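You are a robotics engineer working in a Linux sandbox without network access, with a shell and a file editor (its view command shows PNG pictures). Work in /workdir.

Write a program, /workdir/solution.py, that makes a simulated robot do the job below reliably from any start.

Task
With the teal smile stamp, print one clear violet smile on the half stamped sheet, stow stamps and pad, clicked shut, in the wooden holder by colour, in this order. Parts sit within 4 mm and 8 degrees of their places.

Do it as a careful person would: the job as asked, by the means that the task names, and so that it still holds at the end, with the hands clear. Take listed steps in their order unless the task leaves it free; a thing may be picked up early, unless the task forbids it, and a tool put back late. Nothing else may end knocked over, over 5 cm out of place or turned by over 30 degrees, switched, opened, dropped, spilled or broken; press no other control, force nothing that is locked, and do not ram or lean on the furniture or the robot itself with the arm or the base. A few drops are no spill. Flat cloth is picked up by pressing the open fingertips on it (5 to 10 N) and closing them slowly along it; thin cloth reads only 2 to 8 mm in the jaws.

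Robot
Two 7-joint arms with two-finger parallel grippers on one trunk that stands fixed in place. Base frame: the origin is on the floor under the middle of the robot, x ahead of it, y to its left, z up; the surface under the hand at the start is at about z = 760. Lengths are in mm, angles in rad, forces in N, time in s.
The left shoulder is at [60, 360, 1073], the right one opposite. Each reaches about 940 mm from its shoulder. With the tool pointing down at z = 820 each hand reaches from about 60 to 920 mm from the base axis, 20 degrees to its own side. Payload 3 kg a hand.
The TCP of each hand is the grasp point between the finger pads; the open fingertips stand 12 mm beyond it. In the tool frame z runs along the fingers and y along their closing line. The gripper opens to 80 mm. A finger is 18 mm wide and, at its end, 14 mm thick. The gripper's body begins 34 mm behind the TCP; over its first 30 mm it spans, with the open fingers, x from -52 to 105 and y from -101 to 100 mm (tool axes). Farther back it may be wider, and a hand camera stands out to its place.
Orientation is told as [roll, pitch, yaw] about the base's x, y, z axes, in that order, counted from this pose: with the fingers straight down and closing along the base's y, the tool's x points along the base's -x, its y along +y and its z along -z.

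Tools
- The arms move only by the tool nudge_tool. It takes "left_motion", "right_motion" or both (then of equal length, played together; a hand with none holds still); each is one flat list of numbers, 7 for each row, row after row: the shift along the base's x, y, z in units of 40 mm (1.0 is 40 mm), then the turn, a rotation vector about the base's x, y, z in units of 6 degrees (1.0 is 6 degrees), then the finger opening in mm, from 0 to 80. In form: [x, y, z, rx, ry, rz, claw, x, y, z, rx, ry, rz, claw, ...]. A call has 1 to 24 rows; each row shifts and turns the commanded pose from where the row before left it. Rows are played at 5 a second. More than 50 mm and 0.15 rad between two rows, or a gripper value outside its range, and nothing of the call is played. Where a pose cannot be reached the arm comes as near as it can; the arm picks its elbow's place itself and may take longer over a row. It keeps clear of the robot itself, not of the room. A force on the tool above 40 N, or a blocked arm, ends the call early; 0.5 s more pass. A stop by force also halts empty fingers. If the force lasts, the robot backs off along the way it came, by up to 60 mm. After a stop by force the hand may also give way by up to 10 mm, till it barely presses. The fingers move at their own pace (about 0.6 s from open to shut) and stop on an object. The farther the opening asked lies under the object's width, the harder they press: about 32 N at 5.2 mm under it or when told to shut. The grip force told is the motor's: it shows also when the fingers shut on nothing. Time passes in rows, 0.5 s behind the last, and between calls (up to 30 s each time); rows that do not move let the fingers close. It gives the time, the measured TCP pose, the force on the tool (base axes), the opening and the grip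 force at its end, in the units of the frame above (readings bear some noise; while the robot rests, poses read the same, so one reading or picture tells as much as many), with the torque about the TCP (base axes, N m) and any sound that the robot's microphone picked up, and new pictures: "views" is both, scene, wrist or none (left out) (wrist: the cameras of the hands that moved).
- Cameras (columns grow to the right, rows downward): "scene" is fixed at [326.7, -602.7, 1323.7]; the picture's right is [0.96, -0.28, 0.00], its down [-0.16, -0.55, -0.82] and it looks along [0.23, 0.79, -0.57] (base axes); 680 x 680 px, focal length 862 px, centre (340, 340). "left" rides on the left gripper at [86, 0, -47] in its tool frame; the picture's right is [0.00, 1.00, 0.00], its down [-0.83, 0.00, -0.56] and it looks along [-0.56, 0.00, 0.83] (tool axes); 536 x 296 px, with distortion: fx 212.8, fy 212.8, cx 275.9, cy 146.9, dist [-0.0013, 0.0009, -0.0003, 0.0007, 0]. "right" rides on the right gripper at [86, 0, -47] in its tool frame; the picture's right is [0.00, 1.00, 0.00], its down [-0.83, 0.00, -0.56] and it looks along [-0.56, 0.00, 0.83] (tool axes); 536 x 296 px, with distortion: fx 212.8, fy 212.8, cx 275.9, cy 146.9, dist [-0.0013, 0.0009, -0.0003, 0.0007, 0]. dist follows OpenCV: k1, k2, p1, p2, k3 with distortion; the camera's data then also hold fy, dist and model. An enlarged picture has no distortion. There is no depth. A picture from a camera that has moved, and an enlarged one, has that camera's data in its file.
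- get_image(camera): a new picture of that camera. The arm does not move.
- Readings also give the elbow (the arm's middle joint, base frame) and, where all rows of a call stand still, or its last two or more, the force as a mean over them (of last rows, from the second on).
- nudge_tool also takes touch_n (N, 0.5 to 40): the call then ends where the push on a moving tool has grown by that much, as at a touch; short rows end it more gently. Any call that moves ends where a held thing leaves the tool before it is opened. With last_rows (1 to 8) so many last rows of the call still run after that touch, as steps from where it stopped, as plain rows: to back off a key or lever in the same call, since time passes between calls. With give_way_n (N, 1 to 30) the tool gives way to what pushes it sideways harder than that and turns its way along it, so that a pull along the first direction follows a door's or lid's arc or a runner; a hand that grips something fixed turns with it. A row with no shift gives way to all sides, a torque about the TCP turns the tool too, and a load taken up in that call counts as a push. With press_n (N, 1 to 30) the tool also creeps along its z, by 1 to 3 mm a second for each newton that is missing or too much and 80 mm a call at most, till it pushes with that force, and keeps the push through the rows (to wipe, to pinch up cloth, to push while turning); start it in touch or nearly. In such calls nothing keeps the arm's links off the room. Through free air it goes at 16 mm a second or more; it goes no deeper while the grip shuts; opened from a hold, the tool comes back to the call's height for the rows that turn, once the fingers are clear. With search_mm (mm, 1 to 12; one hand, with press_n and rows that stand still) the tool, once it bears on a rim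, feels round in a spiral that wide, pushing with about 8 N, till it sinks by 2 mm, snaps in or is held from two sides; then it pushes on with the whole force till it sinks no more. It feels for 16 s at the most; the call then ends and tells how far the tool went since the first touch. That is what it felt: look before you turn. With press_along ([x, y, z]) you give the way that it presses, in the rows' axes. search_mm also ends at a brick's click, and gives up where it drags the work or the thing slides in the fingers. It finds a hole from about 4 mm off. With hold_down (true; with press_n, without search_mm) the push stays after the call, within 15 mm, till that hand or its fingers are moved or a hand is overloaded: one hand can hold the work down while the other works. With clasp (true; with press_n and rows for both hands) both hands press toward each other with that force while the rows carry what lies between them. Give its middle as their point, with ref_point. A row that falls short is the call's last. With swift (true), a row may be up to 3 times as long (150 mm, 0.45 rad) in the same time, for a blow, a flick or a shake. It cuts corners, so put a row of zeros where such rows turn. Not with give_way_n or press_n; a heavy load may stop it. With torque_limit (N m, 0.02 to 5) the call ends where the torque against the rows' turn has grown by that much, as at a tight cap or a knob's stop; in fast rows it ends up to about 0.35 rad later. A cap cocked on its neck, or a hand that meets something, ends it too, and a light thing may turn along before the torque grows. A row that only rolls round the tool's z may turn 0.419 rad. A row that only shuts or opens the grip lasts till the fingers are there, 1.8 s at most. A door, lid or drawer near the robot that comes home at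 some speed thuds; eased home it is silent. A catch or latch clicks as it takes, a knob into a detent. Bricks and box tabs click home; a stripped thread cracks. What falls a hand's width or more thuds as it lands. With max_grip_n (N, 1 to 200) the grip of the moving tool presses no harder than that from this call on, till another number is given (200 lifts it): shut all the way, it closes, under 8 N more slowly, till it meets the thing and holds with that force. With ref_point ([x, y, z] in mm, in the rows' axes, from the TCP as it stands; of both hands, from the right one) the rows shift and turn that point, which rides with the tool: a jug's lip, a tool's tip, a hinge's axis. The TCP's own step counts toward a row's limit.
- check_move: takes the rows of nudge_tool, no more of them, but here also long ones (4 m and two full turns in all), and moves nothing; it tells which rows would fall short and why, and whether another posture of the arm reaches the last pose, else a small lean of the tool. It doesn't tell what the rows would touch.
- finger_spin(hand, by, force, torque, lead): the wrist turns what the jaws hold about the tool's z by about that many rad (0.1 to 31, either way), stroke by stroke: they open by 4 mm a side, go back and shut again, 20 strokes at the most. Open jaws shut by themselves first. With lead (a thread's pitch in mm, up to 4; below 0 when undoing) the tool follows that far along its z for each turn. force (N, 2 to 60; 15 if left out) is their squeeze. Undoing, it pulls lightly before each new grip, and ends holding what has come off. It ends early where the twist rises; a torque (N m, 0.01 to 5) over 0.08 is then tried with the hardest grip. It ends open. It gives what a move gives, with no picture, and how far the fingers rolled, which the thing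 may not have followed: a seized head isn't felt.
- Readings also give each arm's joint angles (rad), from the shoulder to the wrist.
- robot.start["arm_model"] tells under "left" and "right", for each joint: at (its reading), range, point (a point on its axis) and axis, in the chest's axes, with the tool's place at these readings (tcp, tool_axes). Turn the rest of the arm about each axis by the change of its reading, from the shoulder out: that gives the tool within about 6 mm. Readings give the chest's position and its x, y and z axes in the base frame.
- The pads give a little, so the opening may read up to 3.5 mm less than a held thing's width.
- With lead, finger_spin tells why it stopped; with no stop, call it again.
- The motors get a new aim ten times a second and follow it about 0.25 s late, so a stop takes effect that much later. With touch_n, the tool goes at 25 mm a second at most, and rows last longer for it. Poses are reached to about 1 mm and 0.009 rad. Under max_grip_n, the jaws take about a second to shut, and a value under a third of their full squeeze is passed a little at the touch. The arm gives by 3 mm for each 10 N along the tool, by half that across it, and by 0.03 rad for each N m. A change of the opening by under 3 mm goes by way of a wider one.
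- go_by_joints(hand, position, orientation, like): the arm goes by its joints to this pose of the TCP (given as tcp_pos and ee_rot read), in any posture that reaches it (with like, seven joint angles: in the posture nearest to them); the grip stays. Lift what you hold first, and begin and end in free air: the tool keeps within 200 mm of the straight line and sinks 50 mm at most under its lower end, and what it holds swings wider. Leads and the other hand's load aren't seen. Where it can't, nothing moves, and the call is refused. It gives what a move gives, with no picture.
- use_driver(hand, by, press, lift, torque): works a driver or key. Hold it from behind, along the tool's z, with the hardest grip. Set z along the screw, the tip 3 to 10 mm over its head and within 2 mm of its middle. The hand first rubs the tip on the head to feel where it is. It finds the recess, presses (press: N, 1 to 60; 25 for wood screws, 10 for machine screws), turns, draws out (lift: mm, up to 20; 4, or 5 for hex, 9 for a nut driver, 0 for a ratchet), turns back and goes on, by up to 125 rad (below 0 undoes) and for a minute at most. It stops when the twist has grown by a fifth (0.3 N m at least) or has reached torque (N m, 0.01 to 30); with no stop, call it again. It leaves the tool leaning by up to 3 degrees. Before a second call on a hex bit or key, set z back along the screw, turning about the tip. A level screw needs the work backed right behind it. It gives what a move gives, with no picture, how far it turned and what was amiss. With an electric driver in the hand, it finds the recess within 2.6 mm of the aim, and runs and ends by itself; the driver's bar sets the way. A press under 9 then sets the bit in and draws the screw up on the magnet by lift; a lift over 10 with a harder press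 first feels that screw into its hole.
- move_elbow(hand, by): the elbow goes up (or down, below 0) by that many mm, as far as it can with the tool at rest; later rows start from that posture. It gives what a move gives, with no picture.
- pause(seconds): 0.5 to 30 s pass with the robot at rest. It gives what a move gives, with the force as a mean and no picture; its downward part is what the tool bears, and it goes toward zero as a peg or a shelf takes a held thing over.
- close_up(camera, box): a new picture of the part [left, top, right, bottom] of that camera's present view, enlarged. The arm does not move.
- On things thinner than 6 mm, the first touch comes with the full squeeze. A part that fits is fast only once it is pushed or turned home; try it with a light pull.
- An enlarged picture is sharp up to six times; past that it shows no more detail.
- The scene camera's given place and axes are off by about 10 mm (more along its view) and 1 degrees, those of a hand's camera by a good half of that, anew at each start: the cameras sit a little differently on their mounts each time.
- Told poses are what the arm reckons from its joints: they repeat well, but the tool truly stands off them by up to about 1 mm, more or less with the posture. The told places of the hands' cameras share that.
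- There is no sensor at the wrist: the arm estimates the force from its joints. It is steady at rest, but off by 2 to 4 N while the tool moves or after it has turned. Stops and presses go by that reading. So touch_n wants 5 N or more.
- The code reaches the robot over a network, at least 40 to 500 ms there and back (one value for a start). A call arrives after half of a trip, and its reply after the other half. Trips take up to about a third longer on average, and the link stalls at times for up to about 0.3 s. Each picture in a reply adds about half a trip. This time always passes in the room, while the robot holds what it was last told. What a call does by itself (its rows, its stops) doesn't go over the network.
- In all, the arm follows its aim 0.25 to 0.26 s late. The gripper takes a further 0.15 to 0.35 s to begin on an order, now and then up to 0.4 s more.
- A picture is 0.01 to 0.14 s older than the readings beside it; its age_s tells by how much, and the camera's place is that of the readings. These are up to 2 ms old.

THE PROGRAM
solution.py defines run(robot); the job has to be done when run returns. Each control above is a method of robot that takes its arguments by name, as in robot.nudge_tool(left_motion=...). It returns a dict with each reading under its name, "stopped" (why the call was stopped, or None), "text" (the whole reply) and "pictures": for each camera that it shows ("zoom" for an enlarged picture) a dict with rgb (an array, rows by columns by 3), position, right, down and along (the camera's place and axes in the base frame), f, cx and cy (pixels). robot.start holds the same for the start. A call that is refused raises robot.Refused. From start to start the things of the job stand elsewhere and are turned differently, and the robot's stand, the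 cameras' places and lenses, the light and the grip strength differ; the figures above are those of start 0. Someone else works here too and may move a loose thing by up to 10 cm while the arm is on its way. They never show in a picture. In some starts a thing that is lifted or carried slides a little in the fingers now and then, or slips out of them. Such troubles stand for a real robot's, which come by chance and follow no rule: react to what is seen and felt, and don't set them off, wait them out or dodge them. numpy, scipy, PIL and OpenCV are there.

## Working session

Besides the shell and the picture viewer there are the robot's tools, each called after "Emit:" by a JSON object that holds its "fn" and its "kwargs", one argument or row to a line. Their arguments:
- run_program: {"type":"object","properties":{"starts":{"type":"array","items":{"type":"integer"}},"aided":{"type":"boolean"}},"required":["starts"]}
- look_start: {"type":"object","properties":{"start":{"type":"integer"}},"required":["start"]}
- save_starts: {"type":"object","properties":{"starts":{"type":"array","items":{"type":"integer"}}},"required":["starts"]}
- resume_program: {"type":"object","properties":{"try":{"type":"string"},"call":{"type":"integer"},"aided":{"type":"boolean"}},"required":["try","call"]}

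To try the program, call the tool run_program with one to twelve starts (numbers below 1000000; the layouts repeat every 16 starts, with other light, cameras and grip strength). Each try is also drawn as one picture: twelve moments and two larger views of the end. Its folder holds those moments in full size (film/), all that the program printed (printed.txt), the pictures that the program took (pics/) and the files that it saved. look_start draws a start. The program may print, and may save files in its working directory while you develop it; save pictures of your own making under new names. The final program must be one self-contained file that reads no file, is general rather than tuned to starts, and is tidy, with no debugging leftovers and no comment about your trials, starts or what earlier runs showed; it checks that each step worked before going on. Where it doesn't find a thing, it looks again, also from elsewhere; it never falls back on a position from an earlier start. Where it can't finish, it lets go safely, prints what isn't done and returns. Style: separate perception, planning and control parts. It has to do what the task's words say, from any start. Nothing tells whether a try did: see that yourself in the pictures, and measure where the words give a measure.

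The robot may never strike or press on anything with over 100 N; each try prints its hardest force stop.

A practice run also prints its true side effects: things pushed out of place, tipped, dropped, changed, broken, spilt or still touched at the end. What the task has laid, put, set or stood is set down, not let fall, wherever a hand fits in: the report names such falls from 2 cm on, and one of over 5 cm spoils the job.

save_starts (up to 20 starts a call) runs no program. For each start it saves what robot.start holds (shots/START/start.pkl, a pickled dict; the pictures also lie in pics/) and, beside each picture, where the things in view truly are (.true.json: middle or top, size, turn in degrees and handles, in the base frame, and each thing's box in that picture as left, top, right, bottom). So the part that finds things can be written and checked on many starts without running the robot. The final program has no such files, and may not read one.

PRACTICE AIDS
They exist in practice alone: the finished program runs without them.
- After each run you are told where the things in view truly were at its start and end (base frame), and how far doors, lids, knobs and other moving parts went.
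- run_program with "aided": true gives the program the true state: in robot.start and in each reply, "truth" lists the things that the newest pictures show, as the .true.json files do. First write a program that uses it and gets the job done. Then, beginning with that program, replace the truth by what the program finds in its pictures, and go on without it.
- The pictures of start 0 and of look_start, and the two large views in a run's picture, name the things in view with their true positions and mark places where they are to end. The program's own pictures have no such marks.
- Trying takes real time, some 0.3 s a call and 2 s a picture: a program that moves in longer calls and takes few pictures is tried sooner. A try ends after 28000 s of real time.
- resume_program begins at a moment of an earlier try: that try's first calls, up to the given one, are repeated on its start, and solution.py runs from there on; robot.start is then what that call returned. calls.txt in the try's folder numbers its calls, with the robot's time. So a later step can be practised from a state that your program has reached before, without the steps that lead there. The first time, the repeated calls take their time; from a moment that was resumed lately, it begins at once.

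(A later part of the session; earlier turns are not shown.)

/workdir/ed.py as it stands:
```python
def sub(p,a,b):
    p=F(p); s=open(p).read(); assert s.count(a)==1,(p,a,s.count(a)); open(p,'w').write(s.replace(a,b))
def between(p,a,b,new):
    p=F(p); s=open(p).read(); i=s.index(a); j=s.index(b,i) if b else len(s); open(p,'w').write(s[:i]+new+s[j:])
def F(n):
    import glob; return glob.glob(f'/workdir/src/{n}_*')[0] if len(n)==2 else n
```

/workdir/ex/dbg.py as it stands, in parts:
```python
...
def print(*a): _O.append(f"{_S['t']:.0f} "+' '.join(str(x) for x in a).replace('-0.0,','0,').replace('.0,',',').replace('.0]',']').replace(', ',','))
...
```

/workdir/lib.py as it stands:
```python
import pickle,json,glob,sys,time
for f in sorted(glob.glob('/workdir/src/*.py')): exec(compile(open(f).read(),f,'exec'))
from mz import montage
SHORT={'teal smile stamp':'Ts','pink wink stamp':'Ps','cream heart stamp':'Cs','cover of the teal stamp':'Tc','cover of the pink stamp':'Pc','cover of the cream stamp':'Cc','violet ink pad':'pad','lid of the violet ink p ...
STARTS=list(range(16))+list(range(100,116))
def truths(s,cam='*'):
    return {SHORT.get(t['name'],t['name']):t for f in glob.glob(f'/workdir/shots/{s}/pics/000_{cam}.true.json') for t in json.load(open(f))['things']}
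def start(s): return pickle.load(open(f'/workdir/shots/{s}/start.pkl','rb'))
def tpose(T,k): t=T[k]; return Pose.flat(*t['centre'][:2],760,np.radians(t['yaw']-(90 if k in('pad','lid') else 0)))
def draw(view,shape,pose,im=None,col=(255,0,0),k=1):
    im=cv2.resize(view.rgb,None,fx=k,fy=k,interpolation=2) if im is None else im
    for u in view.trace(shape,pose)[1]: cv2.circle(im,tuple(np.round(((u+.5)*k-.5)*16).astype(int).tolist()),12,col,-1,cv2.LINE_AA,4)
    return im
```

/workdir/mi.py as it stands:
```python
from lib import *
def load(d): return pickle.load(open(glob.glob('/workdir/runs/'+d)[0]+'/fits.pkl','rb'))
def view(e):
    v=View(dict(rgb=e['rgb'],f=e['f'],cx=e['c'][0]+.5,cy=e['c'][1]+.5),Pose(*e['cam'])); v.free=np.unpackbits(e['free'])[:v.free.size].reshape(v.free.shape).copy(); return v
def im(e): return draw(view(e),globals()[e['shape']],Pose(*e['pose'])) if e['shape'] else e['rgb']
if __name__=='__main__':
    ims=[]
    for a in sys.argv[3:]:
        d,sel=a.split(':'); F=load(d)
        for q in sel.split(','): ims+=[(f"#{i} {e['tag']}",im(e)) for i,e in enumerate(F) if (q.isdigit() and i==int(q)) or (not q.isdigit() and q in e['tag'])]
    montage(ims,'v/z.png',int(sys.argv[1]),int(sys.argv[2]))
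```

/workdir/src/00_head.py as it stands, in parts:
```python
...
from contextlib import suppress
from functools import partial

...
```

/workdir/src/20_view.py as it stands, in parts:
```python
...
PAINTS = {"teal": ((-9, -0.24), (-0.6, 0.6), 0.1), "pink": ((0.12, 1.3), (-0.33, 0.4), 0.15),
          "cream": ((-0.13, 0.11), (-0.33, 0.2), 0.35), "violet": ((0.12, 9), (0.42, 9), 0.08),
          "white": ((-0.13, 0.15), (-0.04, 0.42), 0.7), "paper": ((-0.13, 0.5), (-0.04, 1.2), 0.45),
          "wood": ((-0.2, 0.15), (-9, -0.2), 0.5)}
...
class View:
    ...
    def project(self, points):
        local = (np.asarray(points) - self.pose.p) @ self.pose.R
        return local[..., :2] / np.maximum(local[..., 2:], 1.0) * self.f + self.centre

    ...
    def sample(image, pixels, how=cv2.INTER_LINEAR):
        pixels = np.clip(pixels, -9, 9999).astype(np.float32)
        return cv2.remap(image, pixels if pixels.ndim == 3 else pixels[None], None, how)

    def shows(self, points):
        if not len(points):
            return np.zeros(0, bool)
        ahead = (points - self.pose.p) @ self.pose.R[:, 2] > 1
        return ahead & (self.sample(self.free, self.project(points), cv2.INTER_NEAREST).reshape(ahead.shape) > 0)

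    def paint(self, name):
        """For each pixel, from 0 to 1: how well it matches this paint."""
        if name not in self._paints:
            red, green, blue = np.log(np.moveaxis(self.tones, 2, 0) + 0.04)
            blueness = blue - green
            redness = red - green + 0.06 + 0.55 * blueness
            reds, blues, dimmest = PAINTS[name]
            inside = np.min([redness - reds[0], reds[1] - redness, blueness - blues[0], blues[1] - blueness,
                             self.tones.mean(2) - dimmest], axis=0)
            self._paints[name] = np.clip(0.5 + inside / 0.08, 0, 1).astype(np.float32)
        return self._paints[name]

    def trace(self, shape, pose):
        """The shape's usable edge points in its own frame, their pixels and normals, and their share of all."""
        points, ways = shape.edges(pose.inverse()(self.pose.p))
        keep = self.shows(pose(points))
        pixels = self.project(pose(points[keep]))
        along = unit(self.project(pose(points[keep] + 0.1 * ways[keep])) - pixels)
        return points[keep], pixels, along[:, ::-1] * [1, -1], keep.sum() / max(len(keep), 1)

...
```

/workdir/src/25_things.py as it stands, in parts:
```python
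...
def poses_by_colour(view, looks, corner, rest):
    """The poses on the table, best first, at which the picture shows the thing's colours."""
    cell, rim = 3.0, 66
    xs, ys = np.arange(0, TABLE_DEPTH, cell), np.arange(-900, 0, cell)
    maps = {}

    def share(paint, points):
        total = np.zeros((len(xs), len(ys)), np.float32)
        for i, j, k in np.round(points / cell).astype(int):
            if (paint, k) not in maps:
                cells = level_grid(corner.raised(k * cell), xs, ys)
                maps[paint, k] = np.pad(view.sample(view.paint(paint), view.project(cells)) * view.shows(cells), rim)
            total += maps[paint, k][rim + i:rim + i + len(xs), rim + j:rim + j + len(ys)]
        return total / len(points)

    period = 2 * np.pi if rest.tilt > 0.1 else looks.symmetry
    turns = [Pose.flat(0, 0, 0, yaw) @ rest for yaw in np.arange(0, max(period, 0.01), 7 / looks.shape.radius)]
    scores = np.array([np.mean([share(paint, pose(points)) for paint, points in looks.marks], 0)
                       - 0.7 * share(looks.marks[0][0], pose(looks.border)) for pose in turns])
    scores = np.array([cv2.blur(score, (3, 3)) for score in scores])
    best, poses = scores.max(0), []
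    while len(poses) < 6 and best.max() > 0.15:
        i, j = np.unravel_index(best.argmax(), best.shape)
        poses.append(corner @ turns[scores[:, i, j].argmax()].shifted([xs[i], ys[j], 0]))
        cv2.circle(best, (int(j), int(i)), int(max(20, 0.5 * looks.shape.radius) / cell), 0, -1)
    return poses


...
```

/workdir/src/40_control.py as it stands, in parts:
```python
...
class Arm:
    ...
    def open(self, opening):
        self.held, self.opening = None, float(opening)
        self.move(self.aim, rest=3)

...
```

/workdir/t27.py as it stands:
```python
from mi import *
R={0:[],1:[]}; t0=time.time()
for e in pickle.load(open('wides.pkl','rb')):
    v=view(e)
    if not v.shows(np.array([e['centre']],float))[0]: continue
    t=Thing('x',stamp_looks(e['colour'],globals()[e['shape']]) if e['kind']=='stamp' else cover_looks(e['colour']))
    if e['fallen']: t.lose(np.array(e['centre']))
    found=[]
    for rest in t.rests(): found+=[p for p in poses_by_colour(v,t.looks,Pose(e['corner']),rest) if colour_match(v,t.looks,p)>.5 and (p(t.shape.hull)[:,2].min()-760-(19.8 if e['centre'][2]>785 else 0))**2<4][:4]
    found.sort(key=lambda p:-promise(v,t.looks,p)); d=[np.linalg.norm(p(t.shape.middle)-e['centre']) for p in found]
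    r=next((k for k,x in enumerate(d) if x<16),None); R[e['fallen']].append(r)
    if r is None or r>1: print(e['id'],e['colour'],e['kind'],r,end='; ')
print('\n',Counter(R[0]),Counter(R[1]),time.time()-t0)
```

```bash
cd /workdir && cp -r src /tmp/src_b && python3 - <<'E'
from ed import *
between('20','    def paint(self','    def trace','''    @cached_property
    def hues(self):
        """Redness and blueness of each pixel."""
        red, green, blue = np.log(np.moveaxis(self.tones, 2, 0) + 0.04)
        return np.array([red - green + 0.06 + 0.55 * (blue - green), blue - green])

    @cached_property
    def standing_out(self):
        """For each pixel, from 0 to 1: how much its hue differs from that of its surroundings."""
        coarse = np.clip(128 + 100 * self.hues, 0, 255).astype(np.uint8)
        change = [cv2.absdiff(hue, cv2.medianBlur(hue, 61)) for hue in coarse]
        return np.clip((np.hypot(*np.float32(change)) - 4) / 10, 0, 1)

    def paint(self, name):
        """For each pixel, from 0 to 1: how well it matches this paint."""
        if name not in self._paints:
            (redness, blueness), (reds, blues, dimmest) = self.hues, PAINTS[name]
            inside = np.min([redness - reds[0], reds[1] - redness, blueness - blues[0], blues[1] - blueness,
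                             self.tones.mean(2) - dimmest], axis=0)
            self._paints[name] = np.clip(0.5 + inside / 0.08, 0, 1).astype(np.float32)
        return self._paints[name]

''')
sub('00','from functools import partial','from functools import cached_property, partial')
sub('25','''    maps = {}
''','''    maps, weight = {}, 1 if looks.symmetry else view.standing_out
''')
sub('25','''                maps[paint, k] = np.pad(view.sample(view.paint(paint), view.project(cells)) * view.shows(cells), rim)
''','''                match = view.sample(weight * view.paint(paint), view.project(cells))
                maps[paint, k] = np.pad(match * view.shows(cells), rim)
''')
E
python3 t27.py; python3 - <<'E'
from mi import *
ims=[]
for e in pickle.load(open('wides.pkl','rb')):
    if e['colour']=='cream' and e['kind']=='stamp':
        v=view(e); u=v.project(np.array(e['centre'],float)).round().astype(int)
        if v.shows(np.array([e['centre']],float))[0]:
            print(e['id'],np.round(v.hues[:,u[1]-2:u[1]+3,u[0]-2:u[0]+3].mean((1,2)),2),round(float(v.tones[u[1],u[0]].mean()),2),round(float(v.standing_out[u[1],u[0]]),2),round(float(v.paint('cream')[u[1],u[0]]),2))
E
```

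```text
start12#1 cream stamp None; start9#111 cream stamp None; 
 Counter({0: 57, 1: 8, None: 1}) Counter({0: 12, 1: 3, None: 1}) 15.011491298675537
start1#1 [-0.02 -0.15] 0.89 1.0 1.0
start12#1 [-0.01 -0.14] 1.16 0.0 1.0
start11#1 [-0.03 -0.09] 1.02 1.0 1.0
start13#1 [-0.01 -0.07] 1.0 1.0 1.0
start13#63 [-0.01  0.01] 1.93 1.0 1.0
start14#1 [-0.02 -0.1 ] 1.04 1.0 1.0
start2#1 [ 0.03 -0.19] 1.07 1.0 1.0
start3#1 [ 0.02 -0.1 ] 1.29 1.0 1.0
start4#1 [-0.02 -0.13] 0.96 1.0 1.0
start5#1 [-0.05 -0.17] 0.88 1.0 1.0
start7#2 [-0.02 -0.12] 1.02 1.0 1.0
start6#1 [-0.02 -0.15] 0.98 1.0 1.0
start9#1 [-0.01 -0.09] 1.15 1.0 1.0
start9#89 [-0.03  0.06] 1.75 1.0 1.0
start9#105 [-0.03 -0.02] 1.32 1.0 1.0
start9#111 [ 0.   -0.08] 1.28 0.0 1.0
```

```bash
cd /workdir; wc -l src/*.py ex/*.py; cat mk.sh; cat ed.py; cat src/00_head.py src/60_job.py
```

```text
   104 src/00_head.py
   144 src/10_solids.py
    75 src/15_parts.py
   231 src/20_view.py
   246 src/25_things.py
    93 src/30_chain.py
   299 src/35_plan.py
   222 src/40_control.py
   385 src/50_skills.py
   269 src/60_job.py
    86 ex/ctl.py
    48 ex/dbg.py
    11 ex/drop.py
    19 ex/e1.py
    21 ex/e10.py
    33 ex/e11.py
    37 ex/e12.py
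    48 ex/e13.py
    58 ex/e14.py
    43 ex/e15.py
    48 ex/e16.py
    51 ex/e17.py
    43 ex/e18.py
    42 ex/e19.py
    21 ex/e2.py
    44 ex/e20.py
    19 ex/e21.py
    14 ex/e22.py
    26 ex/e3.py
    12 ex/e4.py
    12 ex/e5.py
    17 ex/e6.py
    26 ex/e7.py
    24 ex/e8.py
    22 ex/e9.py
     1 ex/p.py
  2894 total
#!/bin/bash
cat src/*.py $1 > solution.py && python3 -c "import solution"
def sub(p,a,b):
    p=F(p); s=open(p).read(); assert s.count(a)==1,(p,a,s.count(a)); open(p,'w').write(s.replace(a,b))
def between(p,a,b,new):
    p=F(p); s=open(p).read(); i=s.index(a); j=s.index(b,i) if b else len(s); open(p,'w').write(s[:i]+new+s[j:])
def F(n):
    import glob; return glob.glob(f'/workdir/src/{n}_*')[0] if len(n)==2 else n
"""Print a violet smile with the teal stamp, shut stamps and pad, and stow them in the holder.

The hands' cameras find each thing by its colours and fit its shape to the picture's edges. A planner picks arm, grip
and path. Each place is looked at again before a hand comes down on it, and each step is checked and, if need be, redone.

The parts of this file: geometry, perception, planning, control, skills and the job itself.
Lengths are in mm and angles in rad, unless a name or a comment says degrees.
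"""
import copy
import itertools
from collections import Counter, namedtuple
from contextlib import suppress
from functools import cached_property, partial

import cv2
import numpy as np
from scipy.spatial.transform import Rotation

# ======================================================================================
# Geometry
# ======================================================================================

UP = np.array([0.0, 0.0, 1.0])
FINGERS_DOWN = np.diag([-1.0, 1.0, -1.0])


def unit(v):
    return v / np.maximum(np.linalg.norm(v, axis=-1, keepdims=True), 1e-9)


def turn(rotvec):
    return Rotation.from_rotvec(rotvec).as_matrix()


def turn_between(first, second):
    """The rotation vector, in base axes, that takes the first orientation to the second."""
    return Rotation.from_matrix(second @ np.swapaxes(first, -1, -2)).as_rotvec()


def wrap(angle, period=2 * np.pi):
    return (angle + period / 2) % period - period / 2


def tool_axes(yaw, lean):
    """Axes of a tool that faces along yaw; with lean > 0 its fingers point away from its camera."""
    return turn([0, 0, yaw]) @ turn([0, -lean, 0]) @ FINGERS_DOWN


class Pose:
    """A rigid placement: origin p and axes R."""

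    def __init__(self, p=(0, 0, 0), R=None):
        self.p = np.array(p, float)
        self.R = np.eye(3) if R is None else np.array(R, float)

    @staticmethod
    def flat(x, y, z, yaw=0.0):
        return Pose([x, y, z], turn([0, 0, yaw]))

    def __matmul__(self, other):
        return Pose(self.p + self.R @ other.p, self.R @ other.R)

    def __call__(self, points):
        return np.asarray(points, float) @ self.R.T + self.p

    def inverse(self):
        return Pose(-self.R.T @ self.p, self.R.T)

    def shifted(self, shift):
        return Pose(self.p + shift, self.R)

    def raised(self, height):
        return self.shifted(height * UP)

    def at_height(self, z):
        return self.raised(z - self.p[2])

    def turned_about(self, point, rotvec):
        return Pose(point, turn(rotvec)) @ self.shifted(-np.asarray(point))

    @property
    def yaw(self):
        return np.arctan2(self.R[1, 0], self.R[0, 0])

    @property
    def tilt(self):
        return np.arccos(np.clip(self.R[2, 2], -1, 1))

    @property
    def lying(self):
        return self.tilt > 0.8


def grid(xs, ys, zs):
    return np.stack(np.meshgrid(xs, ys, zs, indexing="ij"), -1).reshape(-1, 3).astype(float)


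def circle(radius, z, count=8):
    angles = np.arange(count) * 2 * np.pi / count
    return np.stack([radius * np.cos(angles), radius * np.sin(angles), np.full(count, z)], 1)


def both_ways(half):
    return -half, half


# ======================================================================================
# The job
# ======================================================================================


class Kit:
    """Two parts that click together, and the place in the holder where the whole belongs.

    overgrip: how much too deep the top part is carried for the click; force: what the click takes at the most.
    """

    BACK_TO_FRONT_PRICE = 5

    def __init__(self, name, top, bottom, whole, seat, holder, home, force, opening, overgrip=0.0):
        self.name, self.top, self.bottom, self.whole = name, top, bottom, whole
        self.seat, self.holder, self.home = seat, holder, home
        self.force, self.opening, self.overgrip = force, opening, overgrip
        self.symmetry = top.looks.symmetry
        self.prices = np.array([0, self.BACK_TO_FRONT_PRICE]) if self.symmetry else 0

    def seat_site(self):
        goals = turned((self.bottom.pose @ self.seat).raised(self.overgrip), self.symmetry)
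        return Site(self.bottom, goals, self.prices, self.opening - 6, True)

    def home_site(self, part=Pose()):
        goals = [goal @ part for goal in turned(self.holder.pose @ self.home, self.symmetry)]
        return Site(self.holder, goals, self.prices, self.opening, True)

    @property
    def sites_of_top(self):
        """The sites that one grip on the top part is to serve."""
        return [self.seat_site] + ([] if self.overgrip else [partial(self.home_site, self.seat)])


def stamp_kit(colour, holder):
    stamp, shut = (Item(f"{colour} stamp", stamp_looks(colour, shape), stamp_grips(), 36, (11, 27))
                   for shape in (STAMP, SHUT_STAMP))
    cover = Thing(f"{colour} cover", cover_looks(colour))
    return Kit(f"{colour} stamp", stamp, cover, shut, Pose(COVER_FLOOR * UP), holder, RINGS[colour], 11, 30)


def pad_kit(holder):
    lid = Item("lid", LID_LOOKS, box_grips(3), 72, (55, 62))
    shut = Item("pad", SHUT_PAD_LOOKS, box_grips(9.6, LID_SEAT.p[1]), 74, (55, 66))
    return Kit("pad", lid, Thing("pad", PAD_LOOKS), shut, LID_SEAT, holder, FRAME, 15, 68, overgrip=3.0)


class Job:
    """The steps of the job in their order. A step that finds an earlier one undone strikes it from the done ones."""

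    ATTEMPTS = 7
    FIND, INK, PRESS, CHECK = "find a blank place", "ink the teal stamp", "print the smile", "check the print"
    CLEAR_PRINT = (0.12, 0.62)

    def __init__(self, robot):
        self.holder, self.sheet = Thing("holder", HOLDER_LOOKS), Thing("sheet", SHEET_LOOKS)
        self.kits = [stamp_kit(colour, self.holder) for colour in COLOURS] + [pad_kit(self.holder)]
        self.stamp, self.pad = self.kits[0].top, self.kits[-1].bottom
        self.things = [self.holder, self.pad, *(kit.top for kit in self.kits[::-1]),
                       *(kit.bottom for kit in self.kits[:-1]), self.sheet]
        self.worker = Worker(robot, self.things)
        self.spots, self.mark, self.smears, self.misses = NOTHING, None, 0, 0
        self.steps = {self.FIND: self.find_blank_place, self.INK: self.ink, self.PRESS: self.press,
                      self.CHECK: self.check_print}
        for kit in self.kits:
            self.steps[f"shut the {kit.name}"] = partial(self.shut, kit)
            self.steps[f"stow the {kit.name}"] = partial(self.stow, kit)
        self.steps["check the holder"] = self.check_holder
        self.done = set()

    # ---- the print

    def ink_site(self):
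        return Site(self.pad, turned(Pose(self.pad.pose(FELT_MIDDLE)), 0), 0, 20, True)

    def print_site(self):
        free = self.worker.room.table_gap(self.spots[:, None] + circle(16, 5), self.stamp).min(1) > 4
        return Site(None, turned(Pose(self.spots[free.argmax()]), 0), 0, self.stamp.opening, True)

    def find_blank_place(self):
        worker = self.worker
        if worker.room.corner is None:
            worker.prepare()
        worker.use("right")
        worker.survey()
        for yaw in (None, np.pi, np.pi / 2, 0):
            if yaw is None or worker.view_from_above(self.sheet.pose.p, 330, yaw):
                pose, score, view = worker.examine(self.sheet, self.sheet.pose)
                if score > LIKELY and view.shows(pose(SHEET_LOOKS.marks[0][1])).mean() > 0.8:
                    self.spots = pose(blank_spots(view, pose))
                    if len(self.spots):
                        return
        self.sheet.lose(self.sheet.pose.p)
        raise Trouble("the sheet shows no blank place")

    def ink(self):
        tool, _ = self.worker.bring(self.stamp, self.ink_site, [self.print_site])
        arm = self.worker.arm
        self.stamp.inked_on = self.pad
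        arm.home_in(tool.raised(4), (7, 3, 0))
        above = arm.touch_down(tool, 5)
        if abs(above) > 3.5:
            raise Trouble("the stamp did not meet the pad at its height")
        above = arm.press(11, rows=8).p[2] - tool.p[2] - 0.6
        arm.grip = arm.grip.shifted(-above * arm.pose.R[2])
        self.worker.rise()

    def press(self):
        """Stand the stamp on the sheet and push on its top: standing free, it sits flat and does not drag the paper."""
        worker, stamp = self.worker, self.stamp
        tool, _ = worker.bring(stamp, self.print_site)
        worker.arm.home_in(tool.raised(2), (10, 6, 3, 0))
        worker.release(stamp.opening)
        _, tool = worker.approach(stamp, pushing_grips, 0)
        arm, hull = worker.arm, stamp.pose(stamp.shape.hull)
        if stamp.pose.tilt > 0.1:
            raise Trouble("the stamp did not stay upright")
        if not is_blank(arm.close_up(stamp.pose.p[None], 24).without([hull]), stamp.pose.p):
            self.done.discard(self.FIND)
            raise Trouble("the stamp does not stand on blank paper")
        arm.home_in(tool.raised(2.5), (12, 8, 5, 2.5, 0))
        self.mark = Thing("print", cover_looks("violet"), stamp.pose)
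        self.done.add(self.PRESS)
        arm.dab(tool.p[2], 9 + 3 * self.misses)

    def look_at_print(self):
        """With the stamp lifted off it: the share of the print's place that is inked."""
        worker, spot = self.worker, self.mark.pose.p
        for attempt in range(4):
            if attempt:
                worker.look_past_load(self.mark, anew=attempt > 1)
            share = inked_share(worker.arm.close_up(spot[None], 34), spot)
            if share is not None:
                return share
        raise Trouble("the print is not to be seen")

    def check_print(self):
        worker = self.worker
        if worker.arm.held is not self.stamp:
            worker.pick(self.stamp, self.kits[0].sites_of_top)
        share = self.look_at_print()
        if share < self.CLEAR_PRINT[0]:
            worker.arm.wiggle()
            share = self.look_at_print()
        if share < self.CLEAR_PRINT[0]:
            self.misses += 1
            self.done -= {self.INK, self.PRESS}
            raise Trouble("the stamp left no print")
        if share > self.CLEAR_PRINT[1]:
            self.smears += 1
            if self.smears == 1:
                self.done -= {self.FIND, self.INK, self.PRESS}
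                raise Trouble("the print is smeared")
            print("not done: a clear print; the second one is smeared too")

    # ---- shutting and stowing

    def shut(self, kit):
        """Press the top part home on the bottom one, and make sure that this comes up with it."""
        worker = self.worker
        tool, _ = worker.bring(kit.top, kit.seat_site, kit.sites_of_top[1:])
        arm, link = worker.arm, worker.link
        arm.home_in(tool.raised(8 - kit.overgrip))
        link.sounds.clear()
        arm.touch_down(tool, 1.0)
        if kit.overgrip:
            arm.grip_higher(kit.overgrip)
        above = arm.press(8).p[2] - tool.p[2]
        if above < 1.8 + kit.overgrip:
            above = arm.press(kit.force).p[2] - tool.p[2]
        if not link.heard("snap", "click"):
            arm.sound_grip = None if kit.overgrip else arm.sound_grip
            raise Trouble(f"the {kit.name} did not click shut; it stopped {above:.1f} mm over its seat")
        self.join(kit, kit.bottom.pose if kit.symmetry else tool @ arm.grip @ kit.seat.inverse(), tool)
        if kit.overgrip:
            worker.release(kit.opening)
            worker.pick(kit.whole, [kit.home_site])
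        worker.look_past_load(kit.bottom)
        if worker.confirm(kit.bottom):
            self.part(kit)
            raise Trouble(f"the {kit.bottom.name} stayed on the table")

    def join(self, kit, pose, tool):
        """Take note that the held top part and the bottom one are now one thing, at this pose of the tool."""
        self.things[:] = [thing for thing in self.things if thing not in (kit.top, kit.bottom)] + [kit.whole]
        self.worker.arm.hold(kit.whole, tool.inverse() @ pose)
        self.done.add(f"shut the {kit.name}")

    def part(self, kit):
        """Take note that the two parts have come apart."""
        arm = self.worker.arm
        self.things[:] = [thing for thing in self.things if thing is not kit.whole] + [kit.top, kit.bottom]
        for thing in (kit.top, kit.bottom, kit.whole):
            thing.lose(arm.pose.p)
        if arm.held is kit.whole:
            arm.hold(kit.top, arm.grip @ kit.seat, sound=False)
        self.done.discard(f"shut the {kit.name}")

    def check_shut(self, kit):
        if self.worker.link.heard("pop"):
            self.part(kit)
            raise Trouble(f"the {kit.name} popped open")

    def stow(self, kit):
        worker, item = self.worker, kit.whole
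        self.check_shut(kit)
        tool, visit = worker.bring(item, kit.home_site)
        self.check_shut(kit)
        arm = worker.arm
        arm.home_in(tool.raised(11))
        if arm.touch_down(tool, 3) > 2.5 and arm.press(6).p[2] - tool.p[2] > 2.5:
            raise Trouble(f"the {kit.name} did not go down into its place")
        worker.release(kit.opening)
        arm.move(visit.look.at_height(max(visit.look.p[2], arm.aim.p[2])))
        self.check_shut(kit)
        self.check_home(kit)

    def check_home(self, kit):
        """Make sure by sight that a kit sits in its place in the holder."""
        worker, item = self.worker, kit.whole
        self.holder.riders.pop(item, None)
        expected, home = item.pose, self.holder.pose(kit.home.p)
        if not worker.confirm(item):
            view = worker.arm.picture()
            item.lose(expected.p)
            if not worker.search(view, item, thorough=False) and colour_match(view, item.looks, expected) > 0.5:
                item.put(expected)
        if item.pose is None or np.linalg.norm(item.pose.p - home) > 4.5:
            self.done.discard(f"stow the {kit.name}")
            raise Trouble(f"the {kit.name} is not in its place")
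        self.holder.riders[item] = self.holder.pose.inverse() @ Pose(home, item.pose.R)

    def check_holder(self):
        self.worker.view_from_above(self.holder.pose.p, 250, self.worker.arm.aim.yaw + np.pi)
        self.worker.confirm(self.holder)
        for kit in self.kits:
            self.check_home(kit)

    # ---- the whole

    def open_steps(self):
        return [name for name in self.steps if name not in self.done]

    def work(self):
        """Do the first open step again and again, until none is left or one has failed too often."""
        failures = Counter()
        while self.open_steps() and max(failures.values(), default=0) < self.ATTEMPTS:
            name = self.open_steps()[0]
            try:
                self.steps[name]()
                self.done.add(name)
                print("done:", name)
            except Trouble as trouble:
                print(f"{name}: {trouble}")
                failures[name] += 1
                self.worker.recover(regrip=failures[name] % 2 == 0)


def run(robot):
    job = Job(robot)
    try:
        job.work()
    finally:
        if job.worker.room.corner is not None:
            job.worker.withdraw()
        if job.open_steps():
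            print("not done:", ", ".join(job.open_steps()))
```

```bash
cd /workdir; cat src/50_skills.py
```

```text
# ======================================================================================
# Skills: finding, taking and bringing things
# ======================================================================================


class Item(Thing):
    """A thing that the hands take: its grips, the opening for them and the range that the shut jaws then read."""

    def __init__(self, name, looks, grips, opening, widths):
        super().__init__(name, looks)
        self.grips, self.opening, self.widths = grips, opening, widths
        self.inked_on = None

    def grips_at(self, pose):
        return lying_grips(self.shape) if pose.lying else self.grips

    def pick_site(self, pose=None, opening=None):
        """The site for taking it. A lying stamp may be taken a little askew: the closing fingers turn it."""
        pose = pose or self.pose
        goals, prices = [pose] if self.looks.symmetry else turned(pose, 0), 0
        if pose.lying:
            skews = np.array([0, -0.25, 0.25, -0.5, 0.5])
            goals, prices = [pose.turned_about(pose(26 * UP), skew * UP) for skew in skews], 8 * np.abs(skews)
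        return Site(Thing(self.name, self.looks, pose), goals, prices, self.opening if opening is None else opening, False)


class Worker:
    """Looks for things, takes them and brings them to their sites, with one arm at a time."""

    # Places to look at, from the table's corner; then the camera's distance, and the tool's yaw in degrees.
    STATIONS = [(250, -350, 420, 180), (350, -240, 300, 120), (150, -200, 300, 90), (200, -520, 330, 180),
                (330, -330, 280, 30), (250, -150, 260, 150), (120, -350, 260, 0), (420, -300, 240, 180)]

    def __init__(self, robot, things):
        self.link = Link(robot)
        self.arms = {name: Arm(self.link, name) for name in ("left", "right")}
        self.room = Room(things)
        self.planner = Planner({name: arm.chain for name, arm in self.arms.items()},
                               {name: arm.mount for name, arm in self.arms.items()}, self.room)
        self.arm = self.arms["left"]
        self.last_goal = self.arm.joints

    # ---- moving about

    def hand(self):
        return self.planner.hand(self.arm.name, self.arm.width, self.arm.load)

    def rise(self):
        """Lift the hand and its load to carrying height."""
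        points = self.arm.pose(np.vstack(self.hand()[1:]))
        missing = TABLE_TOP + CARRY_HEIGHT - points[:, 2].min()
        while missing < 80 and self.room.table_gap(points + max(missing, 0) * UP).min() < 9:
            missing = max(missing, 0) + 6
        if missing > 5:
            self.arm.lift(missing + 4)

    def travel(self, joints, pose=None):
        self.rise()
        self.last_goal = joints
        route = self.planner.route(self.hand(), self.arm.joints, joints)
        if route is None:
            raise Trouble(f"there is no clear way for the {self.arm.name} arm")
        for stop in route[:-1]:
            self.arm.swing(stop)
        self.arm.swing(joints, pose)

    def rest(self):
        if self.arm.held:
            self.set_aside()
        self.travel(self.planner.rests[self.arm.name])

    def use(self, name):
        if name != self.arm.name:
            self.rest()
            self.arm = self.arms[name]

    def view_from_above(self, spot, distance, first_yaw=np.pi):
        """Bring the camera over a spot. Tells whether the arm could do that."""
        yaws = first_yaw + np.radians([0, -20, 20, -45, 45, -70, 70, -100, 100, -140, 140, 180])
        if not self.arm.held and self.arm.opening < 70:
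            self.rise()
            self.arm.open(80)
        for lean in np.radians([-28, -10, -45, 5]):
            found = self.planner.viewpoint(self.hand(), spot, yaws, lean, distance)
            if found:
                with suppress(Trouble):
                    self.travel(found[1], found[0])
                    return True
        return False

    # ---- looking

    def prepare(self):
        """Calibrate the hands' cameras and find the table's corner at the wall."""
        for arm in self.arms.values():
            if abs(arm.width - 80) > 1:
                arm.open(80)
            for _ in range(3):
                if arm.calibrate():
                    break
                arm.move(arm.aim.shifted([-40, 0, 0]))
            self.planner.mounts[arm.name] = arm.mount
        for look in range(3):
            if look:
                self.arm.move(self.arm.aim.shifted([-40, 0, 0]))
                self.arm.move(Pose(self.arm.aim.p + [-55, 0, 0], self.arm.aim.R @ turn([0, np.radians(15), 0])))
            self.room.corner = find_corner(self.arm.picture())
            if self.room.corner is not None:
                return
        scene = self.link.call("get_image", camera="scene")["pictures"]["scene"]
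        self.room.corner = find_corner(View(scene, camera_pose(scene)))
        if self.room.corner is None:
            raise Trouble("the table's corner at the wall is not to be seen")

    def in_the_way(self, eye, thing, pose):
        """The hulls of the other things that may cover some of this thing at this pose."""
        heights, distance = pose(thing.shape.hull)[:, 2], np.linalg.norm(pose.p - eye)
        for other in self.room.others(thing):
            hull = other.pose(other.shape.hull)
            if hull[:, 2].max() > heights.max() + (-3 if np.linalg.norm(other.pose.p - eye) < distance else 3):
                yield hull

    def examine(self, thing, guess):
        """Take a close-up of a place. Gives the thing's best pose there, how well it fits, and the close-up."""
        view = self.arm.close_up(guess(thing.shape.hull), 20 if guess.lying else 9)
        view = view.without(self.in_the_way(view.pose.p, thing, guess))
        return *recognise(view, thing.looks, guess, thing.fallen), view

    def confirm(self, thing):
        """Look closely at a thing where it is taken to be. Tells whether it is there, and takes note of its pose."""
        pose, score, _ = self.examine(thing, thing.pose)
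        there = score > (PLAUSIBLE if np.linalg.norm(pose.p - thing.pose.p) < 3 else LIKELY)
        if there:
            thing.put(pose)
        return there

    def guesses(self, view, thing, finder):
        """The few most promising poses of a thing in a wide picture."""
        found = []
        for rest in thing.rests():
            poses = (pose for pose in finder(view, thing.looks, self.room.corner, rest)
                     if colour_match(view, thing.looks, pose) > 0.5 and self.room.can_rest(thing, pose))
            found += itertools.islice(poses, 4)
        return sorted(found, key=lambda pose: -promise(view, thing.looks, pose))[:3 + len(thing.rests()) // 2]

    def search(self, view, thing, thorough=True):
        """Look for a thing everywhere in a wide picture. Tells whether it was found."""
        ways = [(view, poses_by_colour)]
        if thorough and not thing.looks.symmetry:
            hulls = [other.pose(other.shape.hull) for other in self.room.others(thing) if other.shape.height > 1]
            ways.append((view.without(hulls), poses_by_outline))
        best, highest = None, LIKELY
        for guess in (guess for part, finder in ways for guess in self.guesses(part, thing, finder)):
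            pose, score, _ = self.examine(thing, guess)
            if score > highest and self.room.can_rest(thing, pose):
                best, highest = pose, score
            if highest >= SURE + 0.1 * thing.fallen:
                break
        if best is not None:
            thing.put(best)
        return best is not None

    def missing(self):
        return [thing for thing in self.room.things if thing.pose is None and thing is not self.arm.held]

    def _stations(self):
        """Take the camera to one place after another: first where things were lost, at last with the other arm."""
        near = [(thing.lost_at, distance, self.arm.aim.yaw + yaw) for distance, yaw in ((210, np.pi), (300, np.pi / 2))
                for thing in self.missing() if thing.lost_at is not None]
        far = [(self.room.corner([x, y, 0]), distance, np.radians(yaw)) for x, y, distance, yaw in self.STATIONS]
        yield from (station for station in near if self.view_from_above(*station))
        if self.arm.held:
            self.set_aside()
        yield from (station for station in far if self.view_from_above(*station))
        self.use("left" if self.arm.name == "right" else "right")
        yield from (station for station in near + far if self.view_from_above(*station))

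    def survey(self):
        """Look over the table until all things are found."""
        if not self.missing():
            return
        for count, (_, distance, _) in enumerate(self._stations()):
            view = self.arm.picture()
            if distance > 400:
                self.room.corner = find_corner(view) or self.room.corner
            for thorough in (False, True):
                for thing in self.missing():
                    if thorough or count == 0:
                        self.search(view, thing, thorough)
            if not self.missing():
                return
        raise Trouble("not found: " + ", ".join(thing.name for thing in self.missing()))

    def still_there(self, target, leeway=6):
        """Look at the target and at what stands around it. Tells whether all is where the plan took it to be."""
        same, view = True, self.arm.picture()
        if target is not None:
            before = target.pose
            if not self.confirm(target):
                target.lose(before.p)
                self.search(view, target)
            same = target.pose is not None and target.shape.displacement(before, target.pose) < leeway
        for thing in self.room.others(target):
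            in_view = view.shows(thing.pose(thing.looks.marks[0][1])).mean() > 0.7
            if in_view and colour_match(view, thing.looks, thing.pose) < 0.2:
                before = thing.pose
                self.search(view, thing, thorough=False)
                same &= np.linalg.norm(thing.pose.p - before.p) < 6
        return same

    def look_past_load(self, target, anew=False):
        """Lift the held item so that the camera sees the target under it; anew, with the hand turned another way."""
        self.rise()
        arm, item = self.arm, self.arm.held
        over = Pose(target.pose.p + 20 * UP, (arm.aim @ arm.grip).R)
        goals = turned(over, item.looks.symmetry) if anew else [over]
        visit = self.planner.visit(arm.name, item, arm.grip, Site(target, goals, 0, arm.width, True))
        if visit is not None and anew:
            self.travel(visit.joints, visit.look)
            self.planner.shun(visit.joints)
        elif visit is not None:
            arm.move(visit.look)

    def check_grip(self):
        """See how the held thing sits in the fingers. Tells whether it is still about as it was."""
        arm, shape, before = self.arm, self.arm.held.shape, self.arm.grip
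        hull = arm.pose(arm.load)
        view = arm.close_up(np.vstack([hull, hull - 12 * UP]), 10, hide_load=False)
        view.pose = arm.mount
        seen = fit_in_hand(view, shape, before, -arm.pose.R[2], arm.grip_changed)
        arm.grip = seen or before
        if arm.sound_grip is not None:
            twist, shift = turn_between(arm.sound_grip.R, arm.grip.R), arm.grip.p - arm.sound_grip.p
            if (seen is None and arm.grip_changed) or np.linalg.norm(twist) > 0.12 or np.linalg.norm(shift) > 9:
                arm.sound_grip = None
        arm.held_width = arm.width
        return arm.sound_grip is not None and shape.displacement(before, arm.grip) < 3

    # ---- handling

    def tool_for(self, site, grip):
        """The tool pose for that goal of the site which lies nearest to how the tool is turned now."""
        tools = [goal @ grip.inverse() for goal in site.goals]
        return min(tools, key=lambda tool: np.linalg.norm(turn_between(self.arm.aim.R, tool.R)))

    def come_over(self, tool, visit, height):
        """From the place of the look, go over the tool pose and sink to this height above it."""
        self.arm.move(tool.at_height(visit.hover.p[2]), rest=0)
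        self.arm.move(tool.raised(height), 15)

    def approach(self, item, grips_at, opening, coming=()):
        """Hold a free hand close over an item that has just been looked at. Gives the grip and the tool's pose for it."""
        for attempt in range(6):
            if attempt > 1:
                self.planner.shun(self.last_goal)
            self.survey()
            site = item.pick_site(opening=opening)
            sites = [site] + [later() for later in coming if not item.pose.lying]
            choice = self.planner.choose_grip(item, grips_at(item.pose), sites, self.arm.name)
            if choice is None:
                item.lose(item.pose.p)
                raise Trouble(f"no hand can get at the {item.name}")
            name, grip, _ = choice
            self.use(name)
            self.rise()
            self.arm.open(opening)
            visit = self.planner.visit(name, item, grip, site)
            self.travel(visit.joints, visit.look)
            if self.still_there(item, 6 + 3 * attempt):
                tool = self.tool_for(item.pick_site(), grip)
                self.come_over(tool, visit, 30)
                view, marks = self.arm.picture(), item.pose(item.looks.marks[0][1])
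                if view.shows(marks).mean() < 0.3 or colour_match(view, item.looks, item.pose) > 0.5:
                    return grip, tool
        raise Trouble(f"the {item.name} does not stay in its place")

    def pick(self, item, coming):
        """Take an item with a grip that suits the sites to come."""
        grip, tool = self.approach(item, item.grips_at, item.opening, coming)
        arm, sound = self.arm, not (item.fallen if item.looks.symmetry else item.pose.lying)
        arm.home_in(tool, (8, 4, 0))
        grip = arm.pose.inverse() @ tool @ Pose([0, tool.inverse()(arm.pose.p)[1], 0]) @ grip
        item.lose(item.pose.p)
        with suppress(Trouble):
            arm.grasp()
        if not item.widths[0] < arm.width < item.widths[1]:
            arm.open(item.opening)
            raise Trouble(f"the fingers did not close on the {item.name}")
        arm.hold(item, grip, sound)
        self.rise()

    def release(self, opening):
        """Let go of the held item where it is, and rise."""
        arm, item = self.arm, self.arm.held
        pose = arm.pose @ arm.grip
        lowest = pose(item.shape.hull)[:, 2].min() - TABLE_TOP
        level = min((0, FELT_TOP, BOARD_TOP), key=lambda height: abs(lowest - height))
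        item.put(pose if pose.lying else Pose.flat(*pose.p[:2], TABLE_TOP + level, pose.yaw))
        arm.open(opening)
        self.rise()

    def _aside_sites(self, onward):
        """Sites for the held item, each with the site that the next grip is to reach from there."""
        arm, item = self.arm, self.arm.held
        spots = list(self.room.free_spots(item, np.array([arm.pose.p] + ([onward.goals[0].p] if onward else [])))[:60:3])
        if item.inked_on is not None and item.inked_on.pose is not None and arm.sound_grip is not None:
            spots.insert(0, item.inked_on.pose(FELT_MIDDLE))
        tipped = not item.looks.symmetry and arm.sound_grip is None
        for spot in spots:
            yield standing_site(item, spot, item.opening, tipped), onward
        for spot, yaw in itertools.product(spots if tipped else [], np.radians([-90, -125, -55, 180, 110, 0, 55])):
            laid = Pose.flat(*spot, self.room.corner.yaw + yaw) @ item.shape.tipped(LYING)
            yield Site(None, [laid], 0, item.opening, True), standing_site(item, spot, item.opening, True)

    def _aside_visit(self, onward):
        """Where to set the held item down: if that can be, where a new grip gets on with it."""
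        arm, item, first = self.arm, self.arm.held, None
        for site, onward in self._aside_sites(onward):
            visit = self.planner.visit(arm.name, item, arm.grip, site)
            if visit is not None:
                first, there = first or (site, visit), site.goals[visit.goal]
                choice = onward and self.planner.choose_grip(item, item.grips_at(there), [item.pick_site(there), onward])
                if onward is None or (choice and choice[2] == 2):
                    return site, visit
        if first is None:
            raise Trouble(f"there is no place to set the {item.name} down")
        return first

    def set_aside(self, onward=None):
        """Set the held item down on a free place."""
        self.rise()
        for _ in range(4):
            self.check_grip()
            site, visit = self._aside_visit(onward)
            planned = self.arm.grip
            self.travel(visit.joints, visit.look)
            self.check_grip()
            if self.still_there(None) and self.arm.held.shape.displacement(planned, self.arm.grip) < 4:
                break
        tool = Pose(site.goals[visit.goal].p - visit.hover.R @ self.arm.grip.p, visit.hover.R)
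        self.come_over(tool, visit, 20)
        self.arm.touch_down(tool, 3)
        self.release(self.arm.held.opening)

    def bring(self, item, site, later=()):
        """Hold the item close over a site that has just been looked at. Gives the tool's pose for setting it there."""
        for attempt in range(8):
            if attempt > 2:
                self.planner.shun(self.last_goal)
            self.survey()
            if self.arm.held is not item:
                self.pick(item, [site, *later])
            arm = self.arm
            visit = arm.sound_grip and self.planner.visit(arm.name, item, arm.grip, site())
            if visit is None:
                self.set_aside(arm.sound_grip and site())
                continue
            self.travel(visit.joints, visit.look)
            if self.check_grip() and self.still_there(site().target):
                self.come_over(self.tool_for(site(), arm.grip), visit, 24)
                if self.check_grip():
                    return self.tool_for(site(), arm.grip), visit
        raise Trouble(f"the {item.name} or its place keeps shifting")

    def recover(self, regrip):
        """Get clear after a trouble, so that the next attempt can go another way."""
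        self.planner.shun(self.last_goal)
        with suppress(Trouble):
            self.rise()
            if regrip and self.arm.held:
                self.set_aside()

    def withdraw(self):
        """Set down what is held, if need be right under the hand, and take the arm away."""
        for attempt in range(4):
            try:
                if attempt > 1 and self.arm.held:
                    height = self.arm.pose(self.arm.load)[:, 2].min() - TABLE_TOP
                    self.arm.move(self.arm.aim.raised(-height - 3), 4, touch_n=6)
                    self.release(self.arm.held.opening)
                return self.rest()
            except Trouble as trouble:
                print(f"taking the hands away: {trouble}")
```

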